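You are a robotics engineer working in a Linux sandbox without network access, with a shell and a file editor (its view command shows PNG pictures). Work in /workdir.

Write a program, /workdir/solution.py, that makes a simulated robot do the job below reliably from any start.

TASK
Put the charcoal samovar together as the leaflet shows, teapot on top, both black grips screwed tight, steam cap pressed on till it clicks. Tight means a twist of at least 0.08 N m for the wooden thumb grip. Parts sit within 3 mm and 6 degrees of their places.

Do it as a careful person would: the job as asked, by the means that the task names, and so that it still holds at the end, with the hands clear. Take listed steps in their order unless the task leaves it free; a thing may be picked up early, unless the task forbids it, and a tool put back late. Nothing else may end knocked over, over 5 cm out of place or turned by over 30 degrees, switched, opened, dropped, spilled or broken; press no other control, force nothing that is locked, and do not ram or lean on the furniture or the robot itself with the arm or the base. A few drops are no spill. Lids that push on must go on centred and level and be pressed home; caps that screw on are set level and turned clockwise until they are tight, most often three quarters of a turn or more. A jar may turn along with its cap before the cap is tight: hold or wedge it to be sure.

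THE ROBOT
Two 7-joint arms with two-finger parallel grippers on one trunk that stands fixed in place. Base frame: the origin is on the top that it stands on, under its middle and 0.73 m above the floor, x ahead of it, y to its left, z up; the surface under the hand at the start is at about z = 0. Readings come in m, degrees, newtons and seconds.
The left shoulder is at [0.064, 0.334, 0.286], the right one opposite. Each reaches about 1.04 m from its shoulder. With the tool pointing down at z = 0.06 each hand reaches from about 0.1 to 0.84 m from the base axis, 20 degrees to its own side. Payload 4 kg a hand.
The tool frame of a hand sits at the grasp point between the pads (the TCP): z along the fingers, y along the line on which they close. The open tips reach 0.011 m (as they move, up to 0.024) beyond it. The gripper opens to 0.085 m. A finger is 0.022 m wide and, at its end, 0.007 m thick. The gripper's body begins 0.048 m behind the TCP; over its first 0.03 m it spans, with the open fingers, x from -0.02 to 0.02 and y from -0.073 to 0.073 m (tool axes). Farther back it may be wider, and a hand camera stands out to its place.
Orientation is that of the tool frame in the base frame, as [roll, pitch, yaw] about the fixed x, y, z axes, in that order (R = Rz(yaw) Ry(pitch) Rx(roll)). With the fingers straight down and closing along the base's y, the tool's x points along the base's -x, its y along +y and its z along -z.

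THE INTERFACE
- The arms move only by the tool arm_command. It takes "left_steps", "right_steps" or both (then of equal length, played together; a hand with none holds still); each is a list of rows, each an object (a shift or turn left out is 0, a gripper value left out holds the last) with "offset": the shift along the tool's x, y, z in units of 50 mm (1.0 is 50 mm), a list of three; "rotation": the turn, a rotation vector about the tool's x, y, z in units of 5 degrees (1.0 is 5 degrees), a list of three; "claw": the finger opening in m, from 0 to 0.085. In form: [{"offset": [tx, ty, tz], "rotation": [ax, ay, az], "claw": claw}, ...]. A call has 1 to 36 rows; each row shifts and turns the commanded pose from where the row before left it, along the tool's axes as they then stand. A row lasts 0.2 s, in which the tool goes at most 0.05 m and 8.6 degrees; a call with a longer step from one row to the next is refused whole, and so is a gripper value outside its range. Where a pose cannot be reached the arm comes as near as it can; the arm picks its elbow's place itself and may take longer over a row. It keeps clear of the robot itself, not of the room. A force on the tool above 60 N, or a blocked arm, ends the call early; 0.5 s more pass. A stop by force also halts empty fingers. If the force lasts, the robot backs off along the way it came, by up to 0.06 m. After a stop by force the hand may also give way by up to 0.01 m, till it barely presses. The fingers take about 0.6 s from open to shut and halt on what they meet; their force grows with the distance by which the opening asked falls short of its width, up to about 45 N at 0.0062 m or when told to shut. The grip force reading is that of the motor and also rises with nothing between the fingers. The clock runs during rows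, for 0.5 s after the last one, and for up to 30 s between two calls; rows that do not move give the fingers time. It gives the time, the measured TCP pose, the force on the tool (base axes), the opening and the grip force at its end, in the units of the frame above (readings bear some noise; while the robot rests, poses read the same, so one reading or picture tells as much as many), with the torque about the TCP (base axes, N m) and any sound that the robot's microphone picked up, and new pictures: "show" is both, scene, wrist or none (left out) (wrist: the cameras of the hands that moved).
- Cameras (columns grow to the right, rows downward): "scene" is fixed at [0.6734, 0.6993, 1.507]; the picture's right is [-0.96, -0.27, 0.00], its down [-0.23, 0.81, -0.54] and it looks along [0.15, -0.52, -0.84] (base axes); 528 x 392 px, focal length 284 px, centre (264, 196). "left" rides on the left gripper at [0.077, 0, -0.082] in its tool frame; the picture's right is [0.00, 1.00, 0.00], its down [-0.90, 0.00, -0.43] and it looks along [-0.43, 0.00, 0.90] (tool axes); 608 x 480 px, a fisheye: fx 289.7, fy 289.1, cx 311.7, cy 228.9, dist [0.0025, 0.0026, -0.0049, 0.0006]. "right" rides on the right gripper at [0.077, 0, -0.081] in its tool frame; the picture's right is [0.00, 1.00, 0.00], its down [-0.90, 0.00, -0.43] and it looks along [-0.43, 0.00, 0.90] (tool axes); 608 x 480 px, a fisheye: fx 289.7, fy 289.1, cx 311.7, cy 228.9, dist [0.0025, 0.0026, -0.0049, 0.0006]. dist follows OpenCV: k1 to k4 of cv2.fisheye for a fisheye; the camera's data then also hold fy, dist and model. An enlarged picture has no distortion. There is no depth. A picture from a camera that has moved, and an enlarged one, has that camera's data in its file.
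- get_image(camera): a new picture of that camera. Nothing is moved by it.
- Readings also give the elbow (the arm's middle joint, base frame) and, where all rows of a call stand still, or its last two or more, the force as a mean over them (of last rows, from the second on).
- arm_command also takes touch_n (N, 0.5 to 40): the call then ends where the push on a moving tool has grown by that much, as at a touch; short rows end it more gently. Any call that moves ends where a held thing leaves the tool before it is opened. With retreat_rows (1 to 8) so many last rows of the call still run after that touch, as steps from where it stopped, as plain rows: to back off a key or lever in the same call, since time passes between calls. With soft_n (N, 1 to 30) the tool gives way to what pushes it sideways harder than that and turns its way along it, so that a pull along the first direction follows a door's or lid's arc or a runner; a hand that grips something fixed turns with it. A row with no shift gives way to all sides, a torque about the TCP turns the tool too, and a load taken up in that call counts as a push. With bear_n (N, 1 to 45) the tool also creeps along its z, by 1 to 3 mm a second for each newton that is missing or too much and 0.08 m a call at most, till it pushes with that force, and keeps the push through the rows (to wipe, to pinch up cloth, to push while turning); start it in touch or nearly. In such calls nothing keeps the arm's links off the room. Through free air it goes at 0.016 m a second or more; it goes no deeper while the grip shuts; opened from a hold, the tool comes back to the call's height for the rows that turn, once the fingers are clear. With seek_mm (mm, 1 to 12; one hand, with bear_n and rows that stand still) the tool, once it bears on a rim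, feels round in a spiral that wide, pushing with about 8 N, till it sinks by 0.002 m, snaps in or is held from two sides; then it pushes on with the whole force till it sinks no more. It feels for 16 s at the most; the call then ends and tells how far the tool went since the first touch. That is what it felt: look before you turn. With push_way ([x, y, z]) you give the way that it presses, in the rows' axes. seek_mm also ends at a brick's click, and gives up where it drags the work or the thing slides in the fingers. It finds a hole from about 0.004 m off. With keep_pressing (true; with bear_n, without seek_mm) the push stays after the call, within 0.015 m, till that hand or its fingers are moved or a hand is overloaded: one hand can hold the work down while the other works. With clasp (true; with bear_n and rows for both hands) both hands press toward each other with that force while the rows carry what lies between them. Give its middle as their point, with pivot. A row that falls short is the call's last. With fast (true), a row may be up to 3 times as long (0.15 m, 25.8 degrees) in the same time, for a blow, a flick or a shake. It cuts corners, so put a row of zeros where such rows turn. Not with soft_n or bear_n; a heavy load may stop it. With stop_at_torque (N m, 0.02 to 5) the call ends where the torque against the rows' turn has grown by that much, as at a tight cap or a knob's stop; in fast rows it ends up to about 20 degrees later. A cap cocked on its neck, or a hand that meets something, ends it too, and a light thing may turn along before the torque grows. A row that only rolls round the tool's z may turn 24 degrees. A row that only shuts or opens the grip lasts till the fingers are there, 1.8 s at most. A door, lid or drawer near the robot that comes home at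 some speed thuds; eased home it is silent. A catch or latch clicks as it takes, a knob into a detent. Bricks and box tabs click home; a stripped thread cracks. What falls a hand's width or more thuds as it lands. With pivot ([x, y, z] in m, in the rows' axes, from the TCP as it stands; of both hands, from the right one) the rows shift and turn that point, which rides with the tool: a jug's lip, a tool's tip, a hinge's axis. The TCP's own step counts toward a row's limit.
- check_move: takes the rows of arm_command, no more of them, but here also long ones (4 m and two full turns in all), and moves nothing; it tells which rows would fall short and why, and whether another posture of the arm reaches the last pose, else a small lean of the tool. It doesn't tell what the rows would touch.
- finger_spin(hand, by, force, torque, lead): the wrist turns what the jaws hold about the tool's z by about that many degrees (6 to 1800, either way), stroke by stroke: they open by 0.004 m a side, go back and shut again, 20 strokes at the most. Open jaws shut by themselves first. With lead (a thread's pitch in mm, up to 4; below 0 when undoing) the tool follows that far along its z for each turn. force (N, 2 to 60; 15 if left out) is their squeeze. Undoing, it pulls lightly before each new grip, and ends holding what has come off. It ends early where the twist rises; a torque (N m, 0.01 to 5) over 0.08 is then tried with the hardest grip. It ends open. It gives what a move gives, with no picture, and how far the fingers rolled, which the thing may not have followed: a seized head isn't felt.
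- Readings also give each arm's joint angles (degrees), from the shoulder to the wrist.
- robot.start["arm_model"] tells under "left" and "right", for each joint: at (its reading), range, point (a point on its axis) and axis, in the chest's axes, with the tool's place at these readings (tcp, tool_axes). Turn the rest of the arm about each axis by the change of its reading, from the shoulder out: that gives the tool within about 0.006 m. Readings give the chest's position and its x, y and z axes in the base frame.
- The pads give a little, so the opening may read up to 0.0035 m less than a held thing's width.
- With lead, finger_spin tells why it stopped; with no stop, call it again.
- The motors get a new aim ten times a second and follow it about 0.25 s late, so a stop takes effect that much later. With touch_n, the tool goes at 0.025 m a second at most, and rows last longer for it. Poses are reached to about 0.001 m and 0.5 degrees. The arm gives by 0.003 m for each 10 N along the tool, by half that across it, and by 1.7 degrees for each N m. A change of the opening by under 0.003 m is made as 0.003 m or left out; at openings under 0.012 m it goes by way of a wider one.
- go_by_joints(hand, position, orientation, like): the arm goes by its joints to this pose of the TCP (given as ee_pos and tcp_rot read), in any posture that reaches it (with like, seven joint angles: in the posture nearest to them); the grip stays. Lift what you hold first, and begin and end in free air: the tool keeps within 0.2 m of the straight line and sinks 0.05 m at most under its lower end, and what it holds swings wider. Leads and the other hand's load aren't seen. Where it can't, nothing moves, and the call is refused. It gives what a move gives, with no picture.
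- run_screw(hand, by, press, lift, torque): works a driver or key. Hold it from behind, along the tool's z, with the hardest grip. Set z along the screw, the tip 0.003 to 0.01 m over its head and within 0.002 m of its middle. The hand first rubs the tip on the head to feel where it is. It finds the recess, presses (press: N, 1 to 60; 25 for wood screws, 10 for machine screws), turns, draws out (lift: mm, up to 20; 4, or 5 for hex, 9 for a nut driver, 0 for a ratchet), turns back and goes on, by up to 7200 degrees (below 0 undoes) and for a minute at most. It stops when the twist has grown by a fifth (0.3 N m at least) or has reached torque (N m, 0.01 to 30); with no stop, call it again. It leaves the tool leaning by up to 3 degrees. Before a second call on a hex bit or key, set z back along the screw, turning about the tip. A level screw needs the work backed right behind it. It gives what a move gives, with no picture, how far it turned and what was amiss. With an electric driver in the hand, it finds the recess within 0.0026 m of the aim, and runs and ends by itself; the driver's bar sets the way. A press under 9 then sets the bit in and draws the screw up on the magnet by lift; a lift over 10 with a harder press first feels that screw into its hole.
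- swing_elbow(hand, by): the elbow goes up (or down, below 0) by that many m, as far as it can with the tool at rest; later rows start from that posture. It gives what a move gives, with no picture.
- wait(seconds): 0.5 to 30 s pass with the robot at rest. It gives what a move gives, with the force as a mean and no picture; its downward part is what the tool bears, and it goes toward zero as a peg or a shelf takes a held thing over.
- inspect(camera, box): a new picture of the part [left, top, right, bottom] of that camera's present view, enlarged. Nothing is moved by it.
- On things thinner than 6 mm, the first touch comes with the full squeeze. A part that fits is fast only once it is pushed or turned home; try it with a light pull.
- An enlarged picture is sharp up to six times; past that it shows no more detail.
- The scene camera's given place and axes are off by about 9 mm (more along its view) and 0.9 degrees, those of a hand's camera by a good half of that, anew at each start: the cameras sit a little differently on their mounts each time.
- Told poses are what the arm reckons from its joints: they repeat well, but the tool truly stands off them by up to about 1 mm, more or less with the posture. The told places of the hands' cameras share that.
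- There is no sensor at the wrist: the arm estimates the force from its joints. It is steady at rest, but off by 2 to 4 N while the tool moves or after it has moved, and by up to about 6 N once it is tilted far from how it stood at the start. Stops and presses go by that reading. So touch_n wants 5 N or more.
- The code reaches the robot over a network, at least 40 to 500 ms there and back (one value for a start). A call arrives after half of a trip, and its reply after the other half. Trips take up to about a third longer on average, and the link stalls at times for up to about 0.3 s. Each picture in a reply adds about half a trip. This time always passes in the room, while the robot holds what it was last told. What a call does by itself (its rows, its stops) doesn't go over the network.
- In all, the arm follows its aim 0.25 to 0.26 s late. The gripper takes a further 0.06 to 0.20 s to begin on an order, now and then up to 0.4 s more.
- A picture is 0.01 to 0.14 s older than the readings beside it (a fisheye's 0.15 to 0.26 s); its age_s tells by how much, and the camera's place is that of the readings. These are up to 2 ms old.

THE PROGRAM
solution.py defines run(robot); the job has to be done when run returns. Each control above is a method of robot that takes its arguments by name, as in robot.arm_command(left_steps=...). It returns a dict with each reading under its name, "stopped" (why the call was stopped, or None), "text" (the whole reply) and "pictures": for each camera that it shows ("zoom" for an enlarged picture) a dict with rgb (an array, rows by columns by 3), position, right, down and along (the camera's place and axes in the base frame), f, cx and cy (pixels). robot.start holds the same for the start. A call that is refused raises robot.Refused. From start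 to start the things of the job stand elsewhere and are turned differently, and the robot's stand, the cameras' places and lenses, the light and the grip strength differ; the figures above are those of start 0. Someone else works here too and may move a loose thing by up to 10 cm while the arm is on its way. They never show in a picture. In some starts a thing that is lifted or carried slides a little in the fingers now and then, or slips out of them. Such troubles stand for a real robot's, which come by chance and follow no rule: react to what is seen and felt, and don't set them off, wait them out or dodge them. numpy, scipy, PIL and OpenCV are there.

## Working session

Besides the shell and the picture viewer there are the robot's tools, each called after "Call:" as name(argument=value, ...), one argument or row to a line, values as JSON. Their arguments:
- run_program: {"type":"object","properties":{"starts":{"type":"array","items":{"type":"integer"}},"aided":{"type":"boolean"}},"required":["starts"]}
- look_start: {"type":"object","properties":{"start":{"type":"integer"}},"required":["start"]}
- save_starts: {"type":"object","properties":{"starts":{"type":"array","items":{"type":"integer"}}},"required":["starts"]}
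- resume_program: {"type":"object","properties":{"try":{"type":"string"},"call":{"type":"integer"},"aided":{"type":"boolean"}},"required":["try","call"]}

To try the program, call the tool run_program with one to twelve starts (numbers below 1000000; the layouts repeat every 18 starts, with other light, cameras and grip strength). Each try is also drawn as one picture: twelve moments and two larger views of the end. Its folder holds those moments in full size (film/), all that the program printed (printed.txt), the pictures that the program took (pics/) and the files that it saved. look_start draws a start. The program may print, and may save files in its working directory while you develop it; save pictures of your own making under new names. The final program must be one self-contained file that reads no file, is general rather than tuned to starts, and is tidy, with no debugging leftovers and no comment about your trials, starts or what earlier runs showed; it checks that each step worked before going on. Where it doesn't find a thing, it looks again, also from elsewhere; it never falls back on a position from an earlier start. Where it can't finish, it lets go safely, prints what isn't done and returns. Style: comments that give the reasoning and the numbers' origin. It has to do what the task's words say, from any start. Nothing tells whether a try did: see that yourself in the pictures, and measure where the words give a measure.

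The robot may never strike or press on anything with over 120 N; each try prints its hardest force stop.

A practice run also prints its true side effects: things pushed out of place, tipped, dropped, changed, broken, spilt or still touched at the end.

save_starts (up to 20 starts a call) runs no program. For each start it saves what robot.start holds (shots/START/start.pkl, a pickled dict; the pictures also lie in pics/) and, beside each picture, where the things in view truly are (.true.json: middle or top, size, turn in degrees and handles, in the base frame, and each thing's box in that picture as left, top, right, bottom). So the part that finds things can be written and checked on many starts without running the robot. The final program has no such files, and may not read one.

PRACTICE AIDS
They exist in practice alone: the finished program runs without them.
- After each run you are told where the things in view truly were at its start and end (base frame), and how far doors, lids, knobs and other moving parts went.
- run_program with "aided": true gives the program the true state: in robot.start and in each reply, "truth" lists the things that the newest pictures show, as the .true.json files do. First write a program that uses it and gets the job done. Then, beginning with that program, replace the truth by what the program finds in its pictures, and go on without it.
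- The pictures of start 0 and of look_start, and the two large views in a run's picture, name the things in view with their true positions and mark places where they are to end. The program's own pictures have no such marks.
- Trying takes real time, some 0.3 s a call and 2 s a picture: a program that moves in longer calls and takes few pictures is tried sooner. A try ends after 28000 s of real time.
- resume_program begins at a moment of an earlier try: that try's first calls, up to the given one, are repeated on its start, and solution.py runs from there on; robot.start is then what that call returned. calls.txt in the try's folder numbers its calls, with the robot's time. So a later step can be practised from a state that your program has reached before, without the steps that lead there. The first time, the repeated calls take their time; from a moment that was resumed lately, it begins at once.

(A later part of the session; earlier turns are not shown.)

```bash
cd /workdir && sed -n 1440,1860p solution.py
```

```text
            part.forget()
        self.find(near, around)

    def is_sure(self, match, thing):
        """The right shape meets 0.6 to 0.95 of its edges; a wrong one, under 0.55 or only a short stretch."""
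        # In dim light a black grip shows little more than its outline, which makes up about half of its edges.
        return match.share > (0.48 if thing in self.grips else 0.55) and match.merit > 150

    def identify(self, arm, point):
        """Looks closely at a spot, for the two large parts first, and notes the pose of a missing thing that is there.

        Returns that thing, or else one that nearly fits, or None.
        """
        hunch = None
        for large, radius in ((True, 0.13), (False, 0.07)):
            missing = [thing for thing in (*self.parts, self.peg) if thing.pose is None and thing.large == large]
            if missing:
                view = arm.look(point, radius)
                match, thing = max(((self.recognise(thing, view, point), thing) for thing in missing),
                                   key=lambda pair: (self.is_sure(*pair), pair[0].merit))
                if self.is_sure(match, thing):
                    thing.pose = match.pose
                    return thing
                if match.share > 0.43 and match.merit > 110:  # about three quarters of what is sure
                    hunch = thing
        return hunch

    def recognise(self, thing, view, point):
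        """The best fit of a thing that rests on the ground and covers point: standing, upside down, or anyhow."""
        shape, eye = thing.shape, view.camera[:3, 3]
        scale = view.f / np.linalg.norm(point - eye)
        blur = np.clip(shape.radius / 18, 1 * MM, 3 * MM)
        widths = np.geomspace(max(0.1 * shape.radius * scale, 4), 1.5, 7)
        # A group of guesses is: where the axis may point, how many turns about it are tried, how many are kept.
        if thing is self.cover:  # it can only be picked up when it lies nearly flat
            groups = [([Z], 36, 3), (directions(80)[1:6], 12, 3), ([-Z], 1, 2), (-directions(80)[1:6], 1, 2)]
        elif thing is self.pot:
            groups = [([Z], 36, 3), (directions(80)[1:6], 12, 3), (directions(80)[6:], 15, 10)]
        else:
            groups = [([Z], 36, 3), ([-Z], 12, 1), (directions(200 if thing.round else 110)[1:-1], 10, 14)]
        self.aim([view], thing, shift(point - shape.middle))
        finalists = [Match(shift(point), 0, 0)]
        for axes, count, keep in groups:
            turns = spins(1) if thing.round else spins(count)[:count // len(thing.turns)]
            ways = (np.array([swing(Z, axis) for axis in axes])[:, None] @ turns).reshape(-1, 4, 4)
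            if thing is self.pot:  # its handle and spout keep the line between them within 40 degrees of level
                ways = ways[np.abs(ways[:, 2, 0]) < np.sin(40 * DEG)]
            guesses = shift(point) @ ways @ shift(-shape.middle)
            found = search(shape, view, guesses, 0.8 * shape.radius + 6 * MM, blur, keep)
            if len(axes) == 1:
                found = [frame((swing(pose[:3, 2], axes[0]) @ pose)[:3, :3], pose[:3, 3]) for pose in found]
            rough = [self.rest_fit(thing, view, there, widths, 9)
                     for pose in found for there in self.settled(thing, pose, eye)]
            rough = [match for match in rough if self.covers(thing, view, match.pose, point)]
            if rough:
                pose = max(rough, key=lambda match: match.merit).pose
                match = self.rest_fit(thing, view, pose, FINE)
                if thing.large and match.share > 0.4:
                    match = self.rest_fit(thing, view, self.spun(thing, [view], match.pose), FINE)
                finalists.append(match)
        return max(finalists, key=lambda match: match.worth)

    def examine(self, arm, part):
        """Looks at a loose part from where the hand is, and brings its pose up to date or forgets it."""
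        view = arm.look(part.middle, part.shape.radius + 20 * MM)
        anew = self.recognise(part, view, part.middle)
        same = self.rest_fit(part, view, part.pose)
        # Two fits to the same pose differ by a few percent, so a new pose has to do better than that.
        match = anew if self.is_sure(anew, part) and anew.worth > 1.03 * same.worth else same
        if match.share < 0.45:
            part.forget()
            raise Trouble("it is no longer where it was")
        part.pose = nearest(match.pose @ (spins(360) if part.round else part.turns), part.pose)

    def settled(self, thing, pose, eye):
        """The pose slid along the line of sight until the thing rests on the board, the table or the ring cover."""
        middle, lowest = carry(pose, thing.shape.middle), carry(pose, thing.shape.cloud)[:, 2].min()
        on_cover, on_board, on_table = (shift((middle - eye) * (height - lowest) / (middle - eye)[2]) @ pose
                                        for height in (self.cover.due()[2, 3] + COVER_TOP, BOARD_TOP, 0))
        if self.cover.mounted and middle[2] > self.body.middle[2]:
            return [on_cover]
        borne = self.ground(carry(on_board, thing.shape.middle), 4 * MM) > 0
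        points = carry(on_table, thing.shape.cloud)
        beside = (points[:, 2] - self.ground(points, -4 * MM)).min() > -4 * MM
        return list(itertools.compress((on_board, on_table), (borne, beside)))

    def rest_fit(self, thing, view, pose, widths=COARSE + FINE, spacing=5):
        """Fits a thing that rests on the ground: one that stands flat has a known height and no tilt."""
        allowed = spread(4, 0.3, 0, 0 if thing.round else 8) if is_flat(pose) else spread(4, 2, 8, 8)
        pivot = shift(carry(pose, thing.shape.middle[2] * Z))
        match = fit(thing.shape, [view], pose, allowed, widths, pivot, spacing=spacing)
        # Resting on the ground tells its distance better than its size in the picture does.
        for there in self.settled(thing, match.pose, view.camera[:3, 3]):
            if alike(there, match.pose, 5 * MM, 1 * DEG):
                return match._replace(pose=there)
        return match

    def covers(self, thing, view, pose, point):
        """Whether the thing has room at pose, most of it would be in the picture, and in front of point or near it."""
        others, middle = self.things(thing), carry(pose, thing.shape.middle)
        # The grips are alike, so one fits on the other without cutting into it. No two middles lie within 12 mm.
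        if (self.gap(carry(pose, thing.shape.cloud), others) < -6 * MM
                or any(np.linalg.norm(other.middle - middle) < 12 * MM for other in others)):
            return False
        pixels = view.project(carry(pose, thing.shape.cloud))
        beside = -cv2.pointPolygonTest(cv2.convexHull(pixels.astype(np.float32)), view.project(point), True)
        return view.sees(pixels).mean() > 0.6 and beside < 8 * MM * view.f / np.linalg.norm(point - view.camera[:3, 3])


# ---------------------------------------------------------------- choosing a grasp

HOVER = 60 * MM  # the hand looks from this far over its grasp: the tips then clear the tallest part by 40 mm
REACH_IN = 80 * MM  # a slanted way in is this long: from outside the body's belly to its foot
ABOVE = 15 * MM  # a load waits this far over the height at which it could first touch
SPARE, SEAT_SPARE = 14 * MM, 8 * MM  # how much wider than the part the fingers come and go: on the board, at a seat
MOST_LEAN = 74 * DEG  # beyond this the wrist would touch the table
SEAT_LEAN = 39 * DEG  # up to here the camera still sees the seat, and the hand keeps clear of the samovar
MOST_TIP = 75 * DEG  # one grasp tips a part by this much at ease: from 45 degrees of lean to 30 the other way

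# Where a load may go: its poses, whether its turn about its axis is free, the heights from which it may touch and is
# let go, how far the hand may lean there, and how much wider the fingers may open.
Target = namedtuple("Target", "poses any_spin entry drop lean spare is_seat")
Plan = namedtuple("Plan", "cost arm grasp width target")


def board_target(poses, any_spin, drop):
    """Places of rest on the board. The last 30 mm are felt for, in case something lies there unseen."""
    return Target(poses, any_spin, 30 * MM, drop, MOST_LEAN, SPARE, False)


@functools.lru_cache(1)  # a table takes up to 20 MB, so only that of the part in work is kept
def grasp_table(part):
    """Ways to pinch a part: tool poses in its axes, widths, costs, and families that differ only on the pad."""
    lean, across, deep = (v.ravel() for v in np.meshgrid(np.arange(-170, 181, 10), np.arange(-9, 10, 3) * MM,
                                                         np.arange(-4, 14) * MM))
    table = []
    for number, hold in enumerate(part.holds):
        width = hold.width * MM
        tip = tip_reach(width)
        line = np.outer(np.arange(hold.low + 0.25, hold.high, 0.5), Z * MM)
        tools = (shift(line.mean(0)) @ turn(np.outer(lean * DEG, Y)) @ DOWN
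                 @ shift(np.column_stack([across, 0 * deep, deep - tip])))
        x, _, z = np.moveaxis(carry(inverse(tools), line), -1, 0)
        # bite is the length (mm) of the held stretch that lies on the pad; near the pad's edge it counts less.
        bite = 0.5 * np.clip(np.minimum(PAD_HALF - np.abs(x), tip - z) / (2.5 * MM), 0, 1).sum(1)
        depth = np.where(np.abs(x) < PAD_HALF, tip - z, 0).max(1)
        for place in hold.places:
            room = [part.shape.distance(carry(hold.turns[0] @ place @ tools, tip_points(width) + ahead * Z)
                                        .reshape(-1, 3)).reshape(len(tools), -1).min(1) for ahead in (0, 1 * MM)]
            # The camera rides on the tool's +x side, and cannot see much of what lies on the other.
            in_view = carry(inverse(place @ tools), [part.shape.middle])[:, 0, 0] > -30 * MM
            good = (bite >= min(2.5, 0.9 * (hold.high - hold.low))) & (room[0] > 1 * MM) & in_view
            # All costs are scaled so that 1 is a clear drawback, like a joint at its limit or a lean of 35 degrees.
            # Here these are a short or shallow bite, little room, a pinch off the pad's middle and a second hold.
            cost = (5 / np.clip(bite, 1, 10) + 0.15 * (room[1] < 1 * MM) + 12 * np.abs(across) + 8 * np.abs(deep)
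                    + 1.5 * number + 60 * np.maximum(4.5 * MM - depth, 0))
            for spin in hold.turns:
                table.append((spin @ place @ tools[good], np.full(good.sum(), width), cost[good],
                              1000 * len(table) + lean[good]))
    return [np.concatenate(column) for column in zip(*table)]


def tools_at(target, grasps):
    """The tool's pose for each grasp (rows) as it lets go at each of the target's poses (columns)."""
    if target.any_spin:
        grasps = standing((0, 0, 0), np.pi / 2 - heading(grasps[:, :3, 1])) @ grasps
    return raised(target.poses, target.drop)[None] @ grasps[:, None]


def gets_past(part, grasp, tool, width, spare):
    """Whether the opened hand clears the part itself on its way down to tool, or up from there."""
    hand = np.concatenate([carry(tool, hand_points(width + 3 * MM, 6)), *carry(
        withdrawn(tool, np.linspace(0.1, 0.7, 4) * HOVER), hand_points(width + spare - 4 * MM, 6))])
    return part.shape.distance(carry(grasp @ inverse(tool), hand)).min() > 0.3 * MM


class Planner(Finder):
    def awkwardness(self, arm, tools, lift):
        """The cost of tool poses that the hand has to come down to from lift above."""
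        cost = (arm.strain(tools) + arm.strain(withdrawn(tools, lift))) / 2 + (lean_of(tools) / (35 * DEG)) ** 2
        for other, pose in self.refused:
            if other is arm:
                # What failed is ruled out, to 40 mm and 20 degrees, and speaks for the other arm around that place.
                cost = np.where(np.abs((tools - pose) * (1, 1, 1, 8)).max((-1, -2)) < 0.35, np.inf,
                                cost + (np.linalg.norm((tools - pose)[..., :3, 3], axis=-1) < 0.04))
        return cost

    def tightness(self, arm, tool, width, spare, lift, part):
        """The cost of how near the hand comes to other things on its way down to tool; infinite if it touches."""
        wide = min(width + spare, OPEN)
        for spacing, steps in ((25, 1), (6, 4)):  # a few points rule out most poses quickly
            points = np.concatenate([carry(tool, hand_points(width, spacing)), arm.forearm_points(tool),
                                     *carry(withdrawn(tool, np.linspace(0, lift, steps)), hand_points(wide, spacing))])
            gap = self.gap(points, self.things(part))
            # A plan leaves a millimetre for the part to lie otherwise in the fingers than was meant.
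            if min(gap, self.height(points)) < (0.2 if arm.load else 1.2) * MM:
                return np.inf
        return 4 * MM / (gap + 1 * MM)

    def placing(self, arm, part, grasp, width, target):
        """The best of the target's poses for this grasp, as its cost and the tool's pose."""
        tools = tools_at(target, grasp[None])[0]
        costs = self.awkwardness(arm, tools, target.entry + ABOVE) + np.where(lean_of(tools) > target.lean, np.inf, 0)
        if arm.load:
            costs += 0.15 * np.linalg.norm(rotation_vector(inverse(arm.pose) @ tools), axis=1)
        best = np.inf, None
        for tried, k in enumerate(np.argsort(costs)[:100]):
            # 0.13 is the least that tightness can add. With the load in hand, more time is spent on the choice.
            if costs[k] + 0.13 < best[0] and (arm.load or tried < 2 or best[1] is None):
                cost = costs[k] + self.tightness(arm, tools[k], width, target.spare, target.entry + ABOVE, part)
                best = min(best, (cost, tools[k]), key=lambda choice: choice[0])
        return best

    def plan_for(self, part, target):
        """The best arm and grasp to take the part from where it is to the target, or None."""
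        grasps, widths, costs, families = grasp_table(part)
        keep = np.flatnonzero(lean_of(part.pose @ grasps) < MOST_LEAN)
        # All the target's poses are as high as its first two, and tilted like one of these.
        at_goal = tools_at(target._replace(poses=target.poses[:2]), grasps[keep])
        at_goal = at_goal[np.arange(len(keep)), lean_of(at_goal).argmin(1)]
        fine = lean_of(at_goal) <= target.lean
        keep, at_goal = keep[fine], at_goal[fine]
        costs = costs.copy()
        for width in np.unique(widths[keep]):  # the corners of the pads need room at both ends of the move
            these = widths[keep] == width
            corners = np.concatenate([tip_points(w)[[0, 8, 9, 10, 11, 19, 20, 21]] for w in (width, width + SPARE)])
            here, there = carry(part.pose @ grasps[keep[these]], corners), carry(at_goal[these], corners)
            room = np.min([self.height(here), self.height(there), self.gap(here, self.things(part))], 0)
            costs[keep[these]] += np.where(room < 1.3 * MM, np.inf, 0.6 * MM / np.maximum(room, 1 * MM))
        keep = keep[np.argsort(costs[keep])]  # only the best of each family is kept
        keep = keep[np.unique(families[keep], return_index=True)[1]]
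        choices = []
        for arm in self.arms if len(keep) else ():
            taking = costs[keep] + self.awkwardness(arm, part.pose @ grasps[keep], HOVER)
            taking += 0.3 * np.linalg.norm(arm.pose[:3, 3] - part.pose[:3, 3])
            leaving = self.awkwardness(arm, tools_at(target, grasps[keep]), target.entry + ABOVE).min(1)
            choices += [(a + b, a, arm, g) for a, b, g in zip(taking, leaving, keep) if np.isfinite(a + b)]
        plans = []
        # The costly check of the whole hand goes to the likeliest choices only, until eight have passed it.
        for least, taking, arm, g in sorted(choices, key=lambda choice: choice[0]):
            if len(plans) == 8 or any(least + 0.3 > plan.cost for plan in plans):
                break
            tool = part.pose @ grasps[g]
            cost = taking + self.tightness(arm, tool, widths[g], SPARE, HOVER, part)
            if np.isfinite(cost) and gets_past(part, grasps[g], tool, widths[g], SPARE):
                leaving, tool = self.placing(arm, part, grasps[g], widths[g], target)
                if np.isfinite(leaving) and gets_past(part, grasps[g], tool, widths[g], target.spare):
                    plans.append(Plan(cost + leaving, arm, grasps[g], widths[g], target))
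        return min(plans, key=lambda plan: plan.cost, default=None)

    def seat_target(self, part):
        """The part's seats. In a stack, the play of each part is used to lean it back toward the body's axis."""
        seats = part.seats()
        if part.host.round:
            seats = shift(np.clip((part.due() - seats[0])[:3, 3] / 2, -0.5 * MM, 0.5 * MM) * (1, 1, 0)) @ seats
        return Target(seats, part.round, part.entry, part.drop, SEAT_LEAN, SEAT_SPARE, True)

    def free_places(self, part):
        """Poses on the board with room for the part, in easy reach of an arm that also reaches its seat."""
        grid = np.stack(np.meshgrid(np.arange(-0.4, 0.41, 0.02), np.arange(-0.11, 0.12, 0.02), [BOARD_TOP]), -1)
        spots = carry(self.board.pose, grid.reshape(-1, 3))
        ring = level(np.arange(12) * 30 * DEG)
        room = self.gap(spots[:, None] + np.concatenate([r * ring + h * Z for h in (0.015, 0.08, 0.13)
                                                         for r in (0.01, part.shape.radius + 0.02)]), self.things(part))
        seat = part.seats()[0, :3, 3] + (part.entry + 0.05) * Z
        ease = [sum(np.minimum(arm.strain(tool_pose(p, heading(p - arm.shoulder))), 9) for p in (spots + 0.03 * Z, seat))
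                for arm in [arm for arm in self.arms if arm.load] or self.arms]
        cost = np.min(ease, 0) + 30 * MM / np.maximum(room, 0.1 * MM) + 2 * apart(spots, part.middle)
        cost += 8 * np.maximum(0.32 - spots[:, 0], 0)  # close to the robot, its arms are in each other's way
        chosen = []
        while len(chosen) < 8:
            chosen.append(spots[cost.argmin()])
            cost[apart(spots, chosen[-1]) < 0.06] += 9
        return (shift(np.array(chosen))[:, None] @ spins(12)).reshape(-1, 4, 4)

    def rest_target(self, part, tilt, rolled):
        """Ways to leave the part on the board, tilted to either side about its own y, or if rolled, about its x."""
        poses = self.free_places(part)
        if tilt > 40 * DEG:
            # It will be stood up by a hand that leans over from its top end, so it has to point a way that allows that.
            tools = poses[:, None] @ tool_pose(0.03 * Z, np.array([np.pi, 0]), np.outer([50, 30], DEG * Y))
            ease = np.min([(arm.strain(tools) + arm.strain(raised(tools, HOVER))).sum(1) for arm in self.arms], 0)
            ease += 30 * (FAR - self.gap(carry(tools[:, 0], hand_points(OPEN, 14)), self.things(part)))
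            poses = poses[np.argsort(ease)[:40]]
        ways = turn(tilt * Y) @ spins(4)[rolled::2] @ shift(-part.shape.middle[2] * Z)
        ways = raised(ways, -carry(ways, part.shape.cloud)[..., 2].min(1))
        return board_target((poses[:, None] @ ways).reshape(-1, 4, 4), part.round, 1.5 * MM * (tilt > 0))

    def targets(self, part):
        """Where a part may go next, the best first: its seat, a rest where it settles nearer to upright, any rest."""
        yield self.seat_target(part)
        tilt = angle_between(part.pose[:3, 2], Z)
        # The key stands on a narrow end, and would not right itself.
        less = [0] if part is self.key else np.arange(max(tilt - MOST_TIP, 0), tilt, 15 * DEG)
        for goal in (*less, tilt):
            yield self.rest_target(part, goal, rolled=not part.round)  # bow, handle and spout stick out along x

    def plan_by_hole(self, cover):
        """A plan, with no target, to lift the ring cover that lies on its collar: by its hole and its rim."""
        # The edges of one pad meet the hole's wall 16.5 mm from the axis, and the other pad the rim at 74 mm.
        # The tips go in by two thirds of the cover's height.
        width = 57.5 * MM
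        pinch = shift((0, 74 * MM - width / 2, 17 * MM - tip_reach(width))) @ spins(2)
        plans = [Plan(self.awkwardness(arm, cover.pose @ grasp, HOVER)
                      + self.tightness(arm, cover.pose @ grasp, width, SPARE, HOVER, cover), arm, grasp, width, None)
                 for arm in self.arms for grasp in (spins(24)[:, None] @ pinch).reshape(-1, 4, 4)]
        return min((plan for plan in plans if np.isfinite(plan.cost)), key=lambda plan: plan.cost, default=None)

    def plan(self, part):
        if part is self.cover and part.pose[2, 2] < 0:
            return self.plan_by_hole(part)
        return next(filter(None, (self.plan_for(part, target) for target in self.targets(part))), None)

    def slanted_ways(self, part):
        """Ways to reach in for a part along the fingers and pinch it anyhow, the best first: arm, tool pose, width."""
        cloud, others, ways = carry(part.pose, part.shape.cloud), self.things(part), []
        steps = shift(np.outer(np.linspace(0, -REACH_IN, 6), Z))
        for yaw, lean in itertools.product(np.arange(0, 360, 15) * DEG, np.arange(-70, 71, 10) * DEG):
            across = level(yaw + np.pi / 2)
            span = (cloud - part.middle) @ across
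            width = round(np.ptp(span), 3)
            if width > OPEN - SPARE:
                continue
            # The tips go 5 mm past the part's middle, if they then stay 2 mm off the ground even when shut.
            tool = tool_pose(part.middle + (span.min() + width / 2) * across, yaw, lean * across)
            tool = tool @ shift((5 * MM - tip_reach(width)) * Z)
            lowest = min(self.height(carry(tool, tip_points(w))) for w in (0, width + SPARE))
            tool = raised(tool, max(2 * MM - lowest, 0))
            costs = [self.awkwardness(arm, tool @ steps[::5], 0).mean() for arm in self.arms]
            if np.isfinite(min(costs)):
                hand = np.concatenate([hand_points(w, 8) for w in (width, width + SPARE)])
                for arm, cost in zip(self.arms, costs):
                    points = np.concatenate([carry(tool @ steps, hand), arm.forearm_points(tool @ steps)], 1)
                    gap = self.gap(points, others).min()
                    if np.isfinite(cost) and min(gap, self.height(points).min()) > 1.5 * MM:
                        ways.append((0.3 * cost + 8 * MM / gap + 20 * width, arm, tool, width))
        return [way[1:] for way in sorted(ways, key=lambda way: way[0])]


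# ---------------------------------------------------------------- taking a part and putting it down

TOUCH = 7  # N: the force reading is off by up to 4 N while the tool moves


class Handler(Planner):
    def approach(self, part):
        """Brings a hand over the part. Returns a plan that still suits the part as it is seen from there."""
        for attempt in range(6):
            plan, planned = self.plan(part), part.pose
            if not plan:
                self.draw_out(part)
                continue
            tool = planned @ plan.grasp
            if not self.reach(plan.arm, withdrawn(tool, HOVER), [tool]):
                self.refused.append((plan.arm, tool))
                continue
            self.examine(plan.arm, part)
            # A plan has 7 mm to spare on each side of the part. If the part is farther off than half that, it is
            # made anew; each round allows more, so that errors of measurement cannot keep it going for ever.
            if alike(planned, part.pose, (3 + attempt) * MM, (5 + 2 * attempt) * DEG):
                return plan
        raise Trouble("no grasp works out")

    def draw_out(self, part):
        """Moves a part that lies too near the body for a proper grasp to a free place, and leaves it as it lay."""
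        for arm, tool, width in self.slanted_ways(part)[:6]:
            outside = tool @ shift(-REACH_IN * Z)
            self.refused.append((arm, tool))  # if it comes to this again, another way is due
            if self.reach(arm, outside, [tool]):
                break
        else:
            self.find_anew(part.middle)
            raise Trouble("no grasp is within reach")
        lying = shift(-np.r_[part.middle[:2], carry(part.pose, part.shape.cloud)[:, 2].min()]) @ part.pose
        arm.fingers(width + SPARE)
        with contextlib.suppress(Trouble):  # whatever happens, the hand has to come out the way that it went in
            arm.slide(tool, 5 * MM, touch_n=TOUCH + 3)
            arm.load, arm.held = part, inverse(arm.pose) @ part.pose
            arm.fingers(0)
            arm.slide(outside, 10 * MM)
        arm.slide(outside, 10 * MM)
        if not arm.load or arm.opening < 1 * MM:
            raise Trouble("it was not drawn out")
        self.set_down(arm, board_target(self.free_places(part) @ lying, False, 1.5 * MM), watch=False)

    def pinch(self, part, plan, opening):
        """Lowers the hand from over its grasp, and shuts it on the part."""
        arm, tool = plan.arm, part.pose @ plan.grasp
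        arm.fingers(plan.width + SPARE)
        if arm.sink(tool, HOVER - 15 * MM, 0, 5 * MM, TOUCH + 3):
            if arm.short_of(tool) > 3 * MM:
                self.refused.append((arm, tool))
                raise Trouble("the fingers met something on the way down")
            arm.slide(withdrawn(arm.pose, 1.5 * MM))
        arm.fingers(opening)
        # The pads give, so the opening may read up to 3.5 mm under the width.
        if not max(plan.width - 4 * MM, 1 * MM) < arm.opening < plan.width + 2 * MM:
            raise Trouble("the fingers did not close on it")

    def take(self, part):
        """Picks the part up. Returns the arm, and the target that the grasp was chosen for."""
        plan = self.approach(part)
        arm = plan.arm
        self.pinch(part, plan, 0)
        arm.load, arm.held = part, inverse(arm.pose) @ part.pose
        lifted, away = withdrawn(arm.pose, HOVER), level(heading(part.middle - self.body.middle))
        # A large part that has fallen beside the body may lie under the tap or a handle, and has to leave at a slant.
        overhung = part.large and self.gap(carry(lifted @ arm.held, part.shape.cloud), [self.body]) < 20 * MM
        if not (overhung and self.travel(arm, shift(0.08 * away) @ lifted)):
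            arm.slide(lifted, 15 * MM)
        self.check_load(arm)
        return arm, plan.target

    def hand_over(self, giver):
        """Passes the ring cover, held from its underside, to the other hand, which takes its collar. Returns that."""
        cover, taker = giver.load, next(arm for arm in self.arms if arm is not giver)
        # The hands lie level and face each other midway between the shoulders, well above the leaflet.
        way, width = unit((taker.shoulder - giver.shoulder) * Y), cover.holds[0].width * MM
        offered, waiting = (tool_pose((0.45, 0, 0.42) - 0.08 * z, 0, 90 * DEG * np.cross(z, Z)) for z in (way, -way))
        collar = spins(72) @ shift((14 * MM + tip_reach(width)) * Z) @ DOWN
        tool, back = nearest(offered @ giver.held @ collar, waiting), shift(-REACH_IN * Z)
```

```bash
cd /workdir && sed -n 1860,2280p solution.py
```

```text
        tool, back = nearest(offered @ giver.held @ collar, waiting), shift(-REACH_IN * Z)
        if not (self.reach(giver, offered) and self.travel(taker, tool @ back, [tool])):
            raise Trouble("the hands cannot meet")
        pose = giver.pose @ giver.held
        view = taker.look(carry(pose, cover.shape.middle), cover.shape.radius + 20 * MM)
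        match = self.refit(cover, [view], pose, spread(3, 3, 3, 0), 10 * MM)
        if match.share < THERE:
            raise Trouble("the other hand does not see it")
        pose = self.spun(cover, [view], match.pose)  # its studs have been hidden until now
        tool = nearest(pose @ collar, waiting)
        taker.fingers(width + SPARE)
        try:
            taker.slide(tool @ back)
            if taker.slide(tool, 5 * MM, touch_n=TOUCH + 3):
                raise Trouble("the other hand met something")
            taker.fingers(0)
            if abs(taker.opening - width) > 4 * MM:
                raise Trouble("the other hand did not close on it")
            giver.load, taker.load, taker.held = None, cover, inverse(taker.pose) @ pose
        finally:  # the hand that is left without it backs out along its fingers
            empty = taker if giver.load else giver
            empty.fingers(max(empty.opening, width) + SPARE)
            empty.slide(empty.pose @ back)
            empty.fingers(OPEN)
        return taker

    def let_go(self, arm, spare=SEAT_SPARE):
        """Opens the fingers a little, rises clear and opens them wide."""
        if arm.load:
            arm.load.pose = arm.pose @ arm.held
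        arm.load = None
        arm.fingers(arm.opening + spare)
        arm.slide(withdrawn(arm.pose, HOVER))
        arm.fingers(OPEN)

    def tool_for(self, arm, target):
        tool = self.placing(arm, arm.load, inverse(arm.held), arm.opening, target)[1]
        if tool is None:
            raise Trouble("the hand cannot bring it to its place as it is held")
        return tool

    def stop_beside(self, arm, over, mouth, radius):
        """Takes the load beside the tool pose over, to where the camera sees past it and steeply down on mouth."""
        view = View(arm.lens)
        view.told = view.camera = MOUNT
        hide_hand(view, arm.opening)
        view.free[covered(view, [carry(inverse(MOUNT) @ arm.held, cloud) for cloud in arm.load.shape.clouds], 8)] = 0
        steps = np.arange(-0.14, 0.15, 0.02)
        offsets = np.stack(np.meshgrid(steps, steps, [0, 0.03, 0.07]), -1).reshape(-1, 3)
        stops = shift(offsets) @ over
        eyes = (stops @ MOUNT)[:, :3, 3]
        rings = mouth + np.concatenate([r * level(np.arange(12) * 30 * DEG) for r in (radius / 3, radius)])
        shown = view.sees(view.project(carry(inverse(stops), rings))).mean(1)
        # Seeing the whole mouth counts most, then a steep view, then a short way on to the seat.
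        cost = (5 * (1 - shown) + (angle_between(eyes - mouth, Z) / (35 * DEG)) ** 2
                + 5 * np.linalg.norm(offsets, axis=1) + arm.strain(stops))
        clear = (stops[k] for k in np.argsort(cost) if np.isfinite(cost[k])
                 and self.gap(np.linspace(mouth + 0.03 * unit(eyes[k] - mouth), eyes[k], 25), self.things()) > 8 * MM
                 and self.gap(arm.bulk(stops[k]), self.things()) > 12 * MM)
        if not any(self.reach(arm, stop, [over]) for stop in itertools.islice(clear, 3)):
            raise Trouble("no way leads to its place")

    def check_seat(self, arm):
        """Measures the load's seat with the camera that also measures the load, so that its errors cancel."""
        part = arm.load
        over = raised(self.tool_for(arm, self.seat_target(part)), part.entry + ABOVE)
        mouth, radius = carry(part.seats()[0], part.entry * Z), part.shape.high[1] + 12 * MM
        self.stop_beside(arm, over, mouth, radius - 8 * MM)
        if part.large:  # if it has tipped in the fingers, it hangs low enough to strike the samovar
            self.check_load(arm)
        # From so near, the handles hardly show, so the body's heading is taken as known.
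        wide = self.check_body(arm, 0.2)[1]
        mouth = carry(part.seats()[0], part.entry * Z)
        # The body is measured alone here, as the cover has 0.5 mm of play on it.
        turning, alone = (0.2, True) if part.host is self.body else (24, False)
        if not self.check_standing(part.host, [arm.look(mouth, radius), wide], 5 * MM, turning, alone):
            part.host.doubted = True
            raise Trouble(f"the {part.host.name} is no longer where it was")

    def line_up(self, arm, target, watch):
        """Brings the load to just over the target, and again if it has slid on the way. Returns the tool's goal."""
        for _ in range(3):
            held, tool = arm.held, self.tool_for(arm, target)
            if not self.reach(arm, withdrawn(tool, target.entry + ABOVE), [tool]):
                self.refused.append((arm, tool))
                continue
            if watch:
                self.check_load(arm)
            if alike(held, arm.held, 4 * MM, 4 * DEG):
                return nearest(tools_at(target, inverse(arm.held)[None])[0], tool)
        raise Trouble("it does not get in line with its place")

    def put(self, arm, target, watch=True):
        """Lowers the load until it touches. If it catches on a rim, it is lifted and tried again a little aside."""
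        # Two goes aim at the middle, and four go round it by about the error of a measurement.
        for offset in [np.zeros(3)] * 2 + list(0.9 * MM * level(np.arange(4) * 90 * DEG)):
            tool = shift(offset) @ self.line_up(arm, target, watch)
            # Heights are good to 1 mm on a seat. A harder push would drag the part aside, as the arm yields.
            arm.sink(tool, target.entry + 8 * MM, 0 if target.drop else -1.5 * MM, 2 * MM, TOUCH)
            # A load that is not watched may hang otherwise than is thought, so it is left wherever it touches.
            if arm.short_of(tool) < (arm.load.proud + 2 * MM if target.is_seat else 6 * MM) or not watch:
                return
            arm.slide(withdrawn(tool, target.entry + ABOVE))
            if not target.is_seat:  # something lies there unseen
                elsewhere = apart(target.poses[:, :3, 3], (tool @ arm.held)[:3, 3]) > 40 * MM
                target = target._replace(poses=target.poses[elsewhere])
        raise Trouble("it does not go in")

    def set_down(self, arm, target, watch=True):
        """Leaves the load at a place of rest, and looks how it has settled there."""
        part = arm.load
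        self.put(arm, target, watch)
        self.let_go(arm, target.spare)
        part.pose = raised(part.pose, -target.drop)
        self.examine(arm, part)

    def free_hand(self, arm):
        """Leaves the hand empty, open and in free air, whatever it was doing."""
        part = arm.load
        if part:
            arm.slide(raised(arm.pose, 30 * MM))
            part.pose = arm.pose @ arm.held
        if part and arm.opening < 1 * MM:
            arm.load = None
            if apart(part.pose[:3, 3], part.seats()[0, :3, 3]) < 15 * MM:  # it may have dropped right into place
                part.suppose_seated()
            else:
                part.forget()
        if arm.load:
            targets = (self.rest_target(part, tilt * DEG, rolled) for tilt in range(0, 181, 15) for rolled in (0, 1))
            fitting = (target for target in targets
                       if self.placing(arm, part, inverse(arm.held), arm.opening, target)[1] is not None)
            target = next(fitting, None)
            if not target:
                raise Trouble("there is no place to put it down")
            self.set_down(arm, target, watch=False)
        if arm.opening < OPEN - 3 * MM:
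            self.let_go(arm)


# ---------------------------------------------------------------- the job

STROKE = 147 * DEG  # this much roll always fits into the wrist's range, one way round or the other
GRIP_WIDTH = 23 * MM


class Job(Handler):
    def misfit(self, part, pose):
        """How far a pose is off the part's seat: sideways and upward (m), and its tilt (radians)."""
        error = inverse(part.seats()[0]) @ pose
        return apart(error[:3, 3], 0), error[2, 3], angle_between(error[:3, 2], Z)

    def sits_well(self, part, pose):
        """Whether a part may stay on its seat. A wrong turn about its axis does not count: true_up mends that."""
        aside, up, tilt = self.misfit(part, pose)
        if part.proud:
            # Anywhere this near it is threaded on its pin. Lifted again, it might take the cover along.
            return aside < 8 * MM and tilt < 20 * DEG
        # The task allows 3 mm and 6 degrees. As the measurement has its error, a part that is off by two thirds of
        # that is set again, twice at most. The infuser cannot be taken out again.
        limit = 2 / 3 if part.placings < 3 and part is not self.infuser else 1
        return max(aside / (3 * MM), abs(up) / (3 * MM), tilt / (6 * DEG)) < limit

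    def accept(self, part, pose):
        """Notes where a part that sits well has been seen."""
        part.doubted = False
        if part.proud:  # it has no play on its pin, so its place tells how the cover is turned
            error = heading(carry(inverse(part.host.pose), pose[:3, 3])) - heading(part.seat[:3, 3])
            self.move(part.host, part.host.pose @ turn(Z * error))
            part.pose = part.seats()[0]
        else:
            self.move(part, upright(pose, part.due()[2, 3]))

    def verify(self, part, arm=None):
        """Measures a part on its seat, from two sides at a time. It stays mounted only if it sits well."""
        whole, radius, seen = self.with_fittings(part), part.shape.radius + 15 * MM, None
        arm = arm or self.vantage(part.middle, 0.15 + radius, radius)
        views = [arm.look(part.middle, radius)]
        for _ in range(3):
            self.vantage(part.middle, 0.15 + radius, radius, [arm], views[-2:])
            views.append(arm.look(part.middle, radius))
            pose = part.pose if part.round else self.spun(whole, views[-2:], part.pose, 30)
            match = self.refit(whole, views[-2:], pose, spread(3, 3, 3, 0 if part.round else 3), 8 * MM)
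            seen = match.pose if match.share > THERE else seen
            if match.share > THERE and self.sits_well(part, seen):
                self.accept(part, seen)
                return
        part.mounted = part.doubted = False
        if seen is None:
            part.forget()
            for rider in self.riders(part):
                rider.doubted = True
            raise Trouble("it is not seen on its seat")
        self.move(part, seen)
        aside, up, tilt = self.misfit(part, seen)
        raise Trouble(f"it sits {aside / MM:.1f} mm aside, {up / MM:.1f} mm high and {tilt / DEG:.0f} degrees askew")

    def bring(self, part):
        """Takes a part to its seat, or to a place on the board from where it can be taken better."""
        if part.pose is None:
            self.find([part], part.last_seen)
            if part.pose is None or self.sits_well(part, part.pose):
                part.suppose_seated()
                raise Trouble("it is not found anywhere else, so it is looked for on its seat")
        arm, target = self.take(part)
        if target is None:
            arm, target = self.hand_over(arm), self.rest_target(part, 0, rolled=False)
        part.fast, part.strokes, arm.clicked = False, 0, False
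        if not target.is_seat:
            self.set_down(arm, target)
            return
        self.check_seat(arm)
        self.put(arm, self.seat_target(part))
        if part is self.cap:
            # Pushed this far it stands firm. It would slide between the pads at 15 N, before it clicks.
            arm.command([{}] * 5, bear_n=11)
            part.fast = arm.clicked
        part.mounted, part.doubted, part.placings = True, True, part.placings + 1
        self.let_go(arm)
        part.pose = raised(part.pose, -part.drop)
        for rider in self.riders(part):
            rider.pose = nearest(rider.seats(), rider.pose)
        self.verify(part, arm)

    def stand_over(self, point, facing=None, sweep=0.0):
        """Brings an upright hand over point, where it can roll on by sweep. Returns the arm and the tool's goal.

        The fingers close across the heading facing, or else across the line from the arm's shoulder.
        """
        choices = [(arm.strain(tool_pose(point, yaw - np.linspace(0, sweep, 12))).mean()
                    + 2 * apart(arm.pose[:3, 3], point), arm, tool_pose(point, yaw)) for arm in self.arms
                   for yaw in ([heading(point - arm.shoulder)] if facing is None else [facing, facing + np.pi])]
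        for cost, arm, tool in sorted(choices, key=lambda choice: choice[0]):
            if np.isfinite(cost) and self.reach(arm, raised(tool, 45 * MM), [tool]):
                return arm, tool
        raise Trouble("neither hand can stand upright over it")

    def screw(self, grip):
        """Turns a thumb grip clockwise until it withstands 0.15 N m, which is well over the 0.08 asked for."""
        # The fingers close along the cover's rim, so they hold the cover against the twist. The tips reach down to
        # where the grip's head begins.
        radial, stood = heading(grip.pose[:3, 3] - self.cover.pose[:3, 3]), self.body.pose
        point = grip.pose[:3, 3] + (11 * MM + tip_reach(GRIP_WIDTH)) * Z
        arm, tool = self.stand_over(point, radial, STROKE)
        arm.fingers(GRIP_WIDTH + SPARE)
        if arm.sink(tool, 30 * MM, 0, 5 * MM, TOUCH + 3):
            grip.doubted = True
            raise Trouble("the fingers met something on the way down")
        # The thread takes three turns and runs freely up to its last 30 degrees. Seven strokes stay short of that.
        while grip.strokes < 7:
            arm.fingers(GRIP_WIDTH - 3 * MM)
            if arm.opening < GRIP_WIDTH - 2.5 * MM:
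                grip.doubted = True
                raise Trouble("the fingers missed it")
            # The elbow swings along with a roll. In a fast one it would pull the tool aside and tip the samovar.
            arm.slide(tool @ turn(Z * STROKE))
            grip.strokes += 1
            arm.fingers(GRIP_WIDTH + 8 * MM)
            arm.slide(tool)
        # Twisting on at a tight grip would drag the cover and jolt the body, so the calls are short. The grip sinks
        # by 2 mm in its three turns, which gives the lead.
        for _ in range(20):
            tight = arm.note(self.robot.finger_spin(hand=arm.side, by=70, force=20, torque=0.15, lead=0.7))
            arm.slide(tool)
            if tight:
                break
        else:
            grip.doubted = True
            raise Trouble("it does not get tight")
        self.let_go(arm)
        self.measure_again(self.cover)
        # The twist that was felt may have been that of pushing the samovar about.
        if apart(self.body.pose[:3, 3], stood[:3, 3]) > 5 * MM:
            raise Trouble("the samovar has shifted under the hand")
        grip.fast = True

    def press(self, cap):
        """Presses the steam cap with the shut finger tips, 5 N harder each time, until it clicks."""
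        point = carry(cap.pose, (cap.shape.high[2] + tip_reach(0)) * Z)
        # The arm yields away from its shoulder as it presses, so the tips' long side is laid that way.
        arm, tool = self.stand_over(point)
        arm.fingers(0)
        arm.clicked = False
        touched = arm.sink(tool, 30 * MM, -4 * MM, 1.5 * MM, TOUCH)
        for force in range(10, 50, 5):  # push fits take up to 45 N
            if touched and not arm.clicked:
                arm.command([{}] * 5, bear_n=force)
        cap.fast, cap.doubted = arm.clicked, not arm.clicked
        arm.slide(raised(tool, 45 * MM))
        arm.fingers(OPEN)
        if not cap.fast:
            raise Trouble("it does not click")

    def measure_again(self, part):
        """Measures the body, and then the place and turn of a part on it."""
        wide = self.keep_track_of_body()
        radius = part.shape.radius + 15 * MM
        view = self.vantage(part.middle, 0.13 + radius, radius).look(part.middle, radius)
        if not self.check_standing(part, [wide, view], 5 * MM, 40):
            part.doubted = True
            raise Trouble(f"the {part.name} is not seen on its seat")

    def true_up(self, part, limit):
        """Measures the turn of a part on its seat, and turns it back by a light pinch if that is over limit."""
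        for _ in range(4):
            self.measure_again(part)
            error = heading((inverse(part.pose) @ nearest(part.seats(), part.pose))[:3, 0])
            if abs(error) < limit:
                return
            plan = self.plan_for(part, self.seat_target(part))
            tool = part.pose @ plan.grasp if plan else None
            if plan and self.reach(plan.arm, raised(tool, HOVER), [tool]):
                self.pinch(part, plan, plan.width - 3 * MM)
                plan.arm.slide(part.pose @ turn(Z * error) @ plan.grasp)
                self.let_go(plan.arm)
        print(f"The {part.name} may be turned by {error / DEG:.0f} degrees.")

    def centre(self, infuser):
        """The infuser may land 2 mm aside in the teapot. The fingers then close loosely round its 51 mm flange."""
        error, opening = (infuser.pose - infuser.due())[:3, 3], 52.5 * MM
        if apart(error, 0) < 1.7 * MM:
            return
        point = carry(infuser.due(), (34 * MM + tip_reach(opening)) * Z)  # the flange begins 35 mm over its foot
        arm, tool = self.stand_over(point, heading(error) + np.pi / 2)
        arm.fingers(opening + SPARE)
        infuser.doubted = True
        if not arm.sink(tool, 30 * MM, 0, 5 * MM, TOUCH + 3):
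            arm.fingers(opening)
        self.let_go(arm)
        self.measure_again(infuser.host)
        self.verify(infuser)

    def advance(self, part):
        """Does the next thing that the part needs."""
        if part.doubted:
            if part.host is self.cover:
                self.measure_again(self.cover)  # it may have turned, and the part with it
            self.verify(part)
        elif not part.mounted:
            self.bring(part)
        elif part is self.cap:
            self.press(part)
        else:
            self.screw(part)

    def build_up_to(self, last):
        """Takes one step with the first part that is not done. Returns True once all up to last are, and stay so."""
        for part in self.parts[:self.parts.index(last) + 1]:
            if not part.done:
                self.advance(part)
                return False
        if last is self.cap:
            # Screwing may have turned the cover. At 55 mm from its axis, each degree puts the grips 1 mm off.
            self.true_up(self.cover, 1.2 * DEG)
            self.cover.doubted = True
            self.verify(self.cover)
        if last is self.infuser:
            self.centre(last)
        if last is self.lid:
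            self.true_up(self.pot, 3 * DEG)  # the hand may have brushed it
        if last in (self.cap, self.lid):
            self.true_up(self.key, 3 * DEG)  # it rolls in its socket, or jumps out, when the body is jolted
        return True

    def persist(self, name, step):
        """Repeats a step until it returns True. After a trouble the hands are freed and the body is looked at."""
        troubles, troubled = 0, False
        for _ in range(30):
            try:
                if troubled:
                    for arm in self.arms:
                        self.free_hand(arm)
                    if self.leaflet.pose is not None:
                        self.keep_track_of_body()
                troubled = False
                if step():
                    return
            except (Trouble, self.robot.Refused) as trouble:
                print(f"{name}: {trouble}")
                troubles, troubled = troubles + 1, True
                if troubles == 14:
                    break
                if troubles % 4 == 0:  # what could not be reached then may be reached from another side now
                    self.refused.clear()
        raise Stuck(f"{name}: given up")

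    def survey(self):
        if self.leaflet.pose is None:
            self.get_bearings()
        self.find([*self.parts, self.peg])
        return True

    def assemble(self):
        self.step_back()
        self.persist("first look", self.survey)
        for part in self.parts:
            self.refused.clear()
            self.persist(part.name, functools.partial(self.build_up_to, part))


def run(robot):
    job = Job(robot)
    try:
        job.assemble()
    except (Stuck, Trouble, robot.Refused) as trouble:
        print(trouble)
    for arm in job.arms:
        try:
            job.free_hand(arm)
            job.go_home(arm)
        except (Trouble, robot.Refused) as trouble:
            print(trouble)
    missing = [part.name for part in job.parts if not part.done]
    print("Not done: " + ", ".join(missing) if missing else "The samovar is put together.")
```

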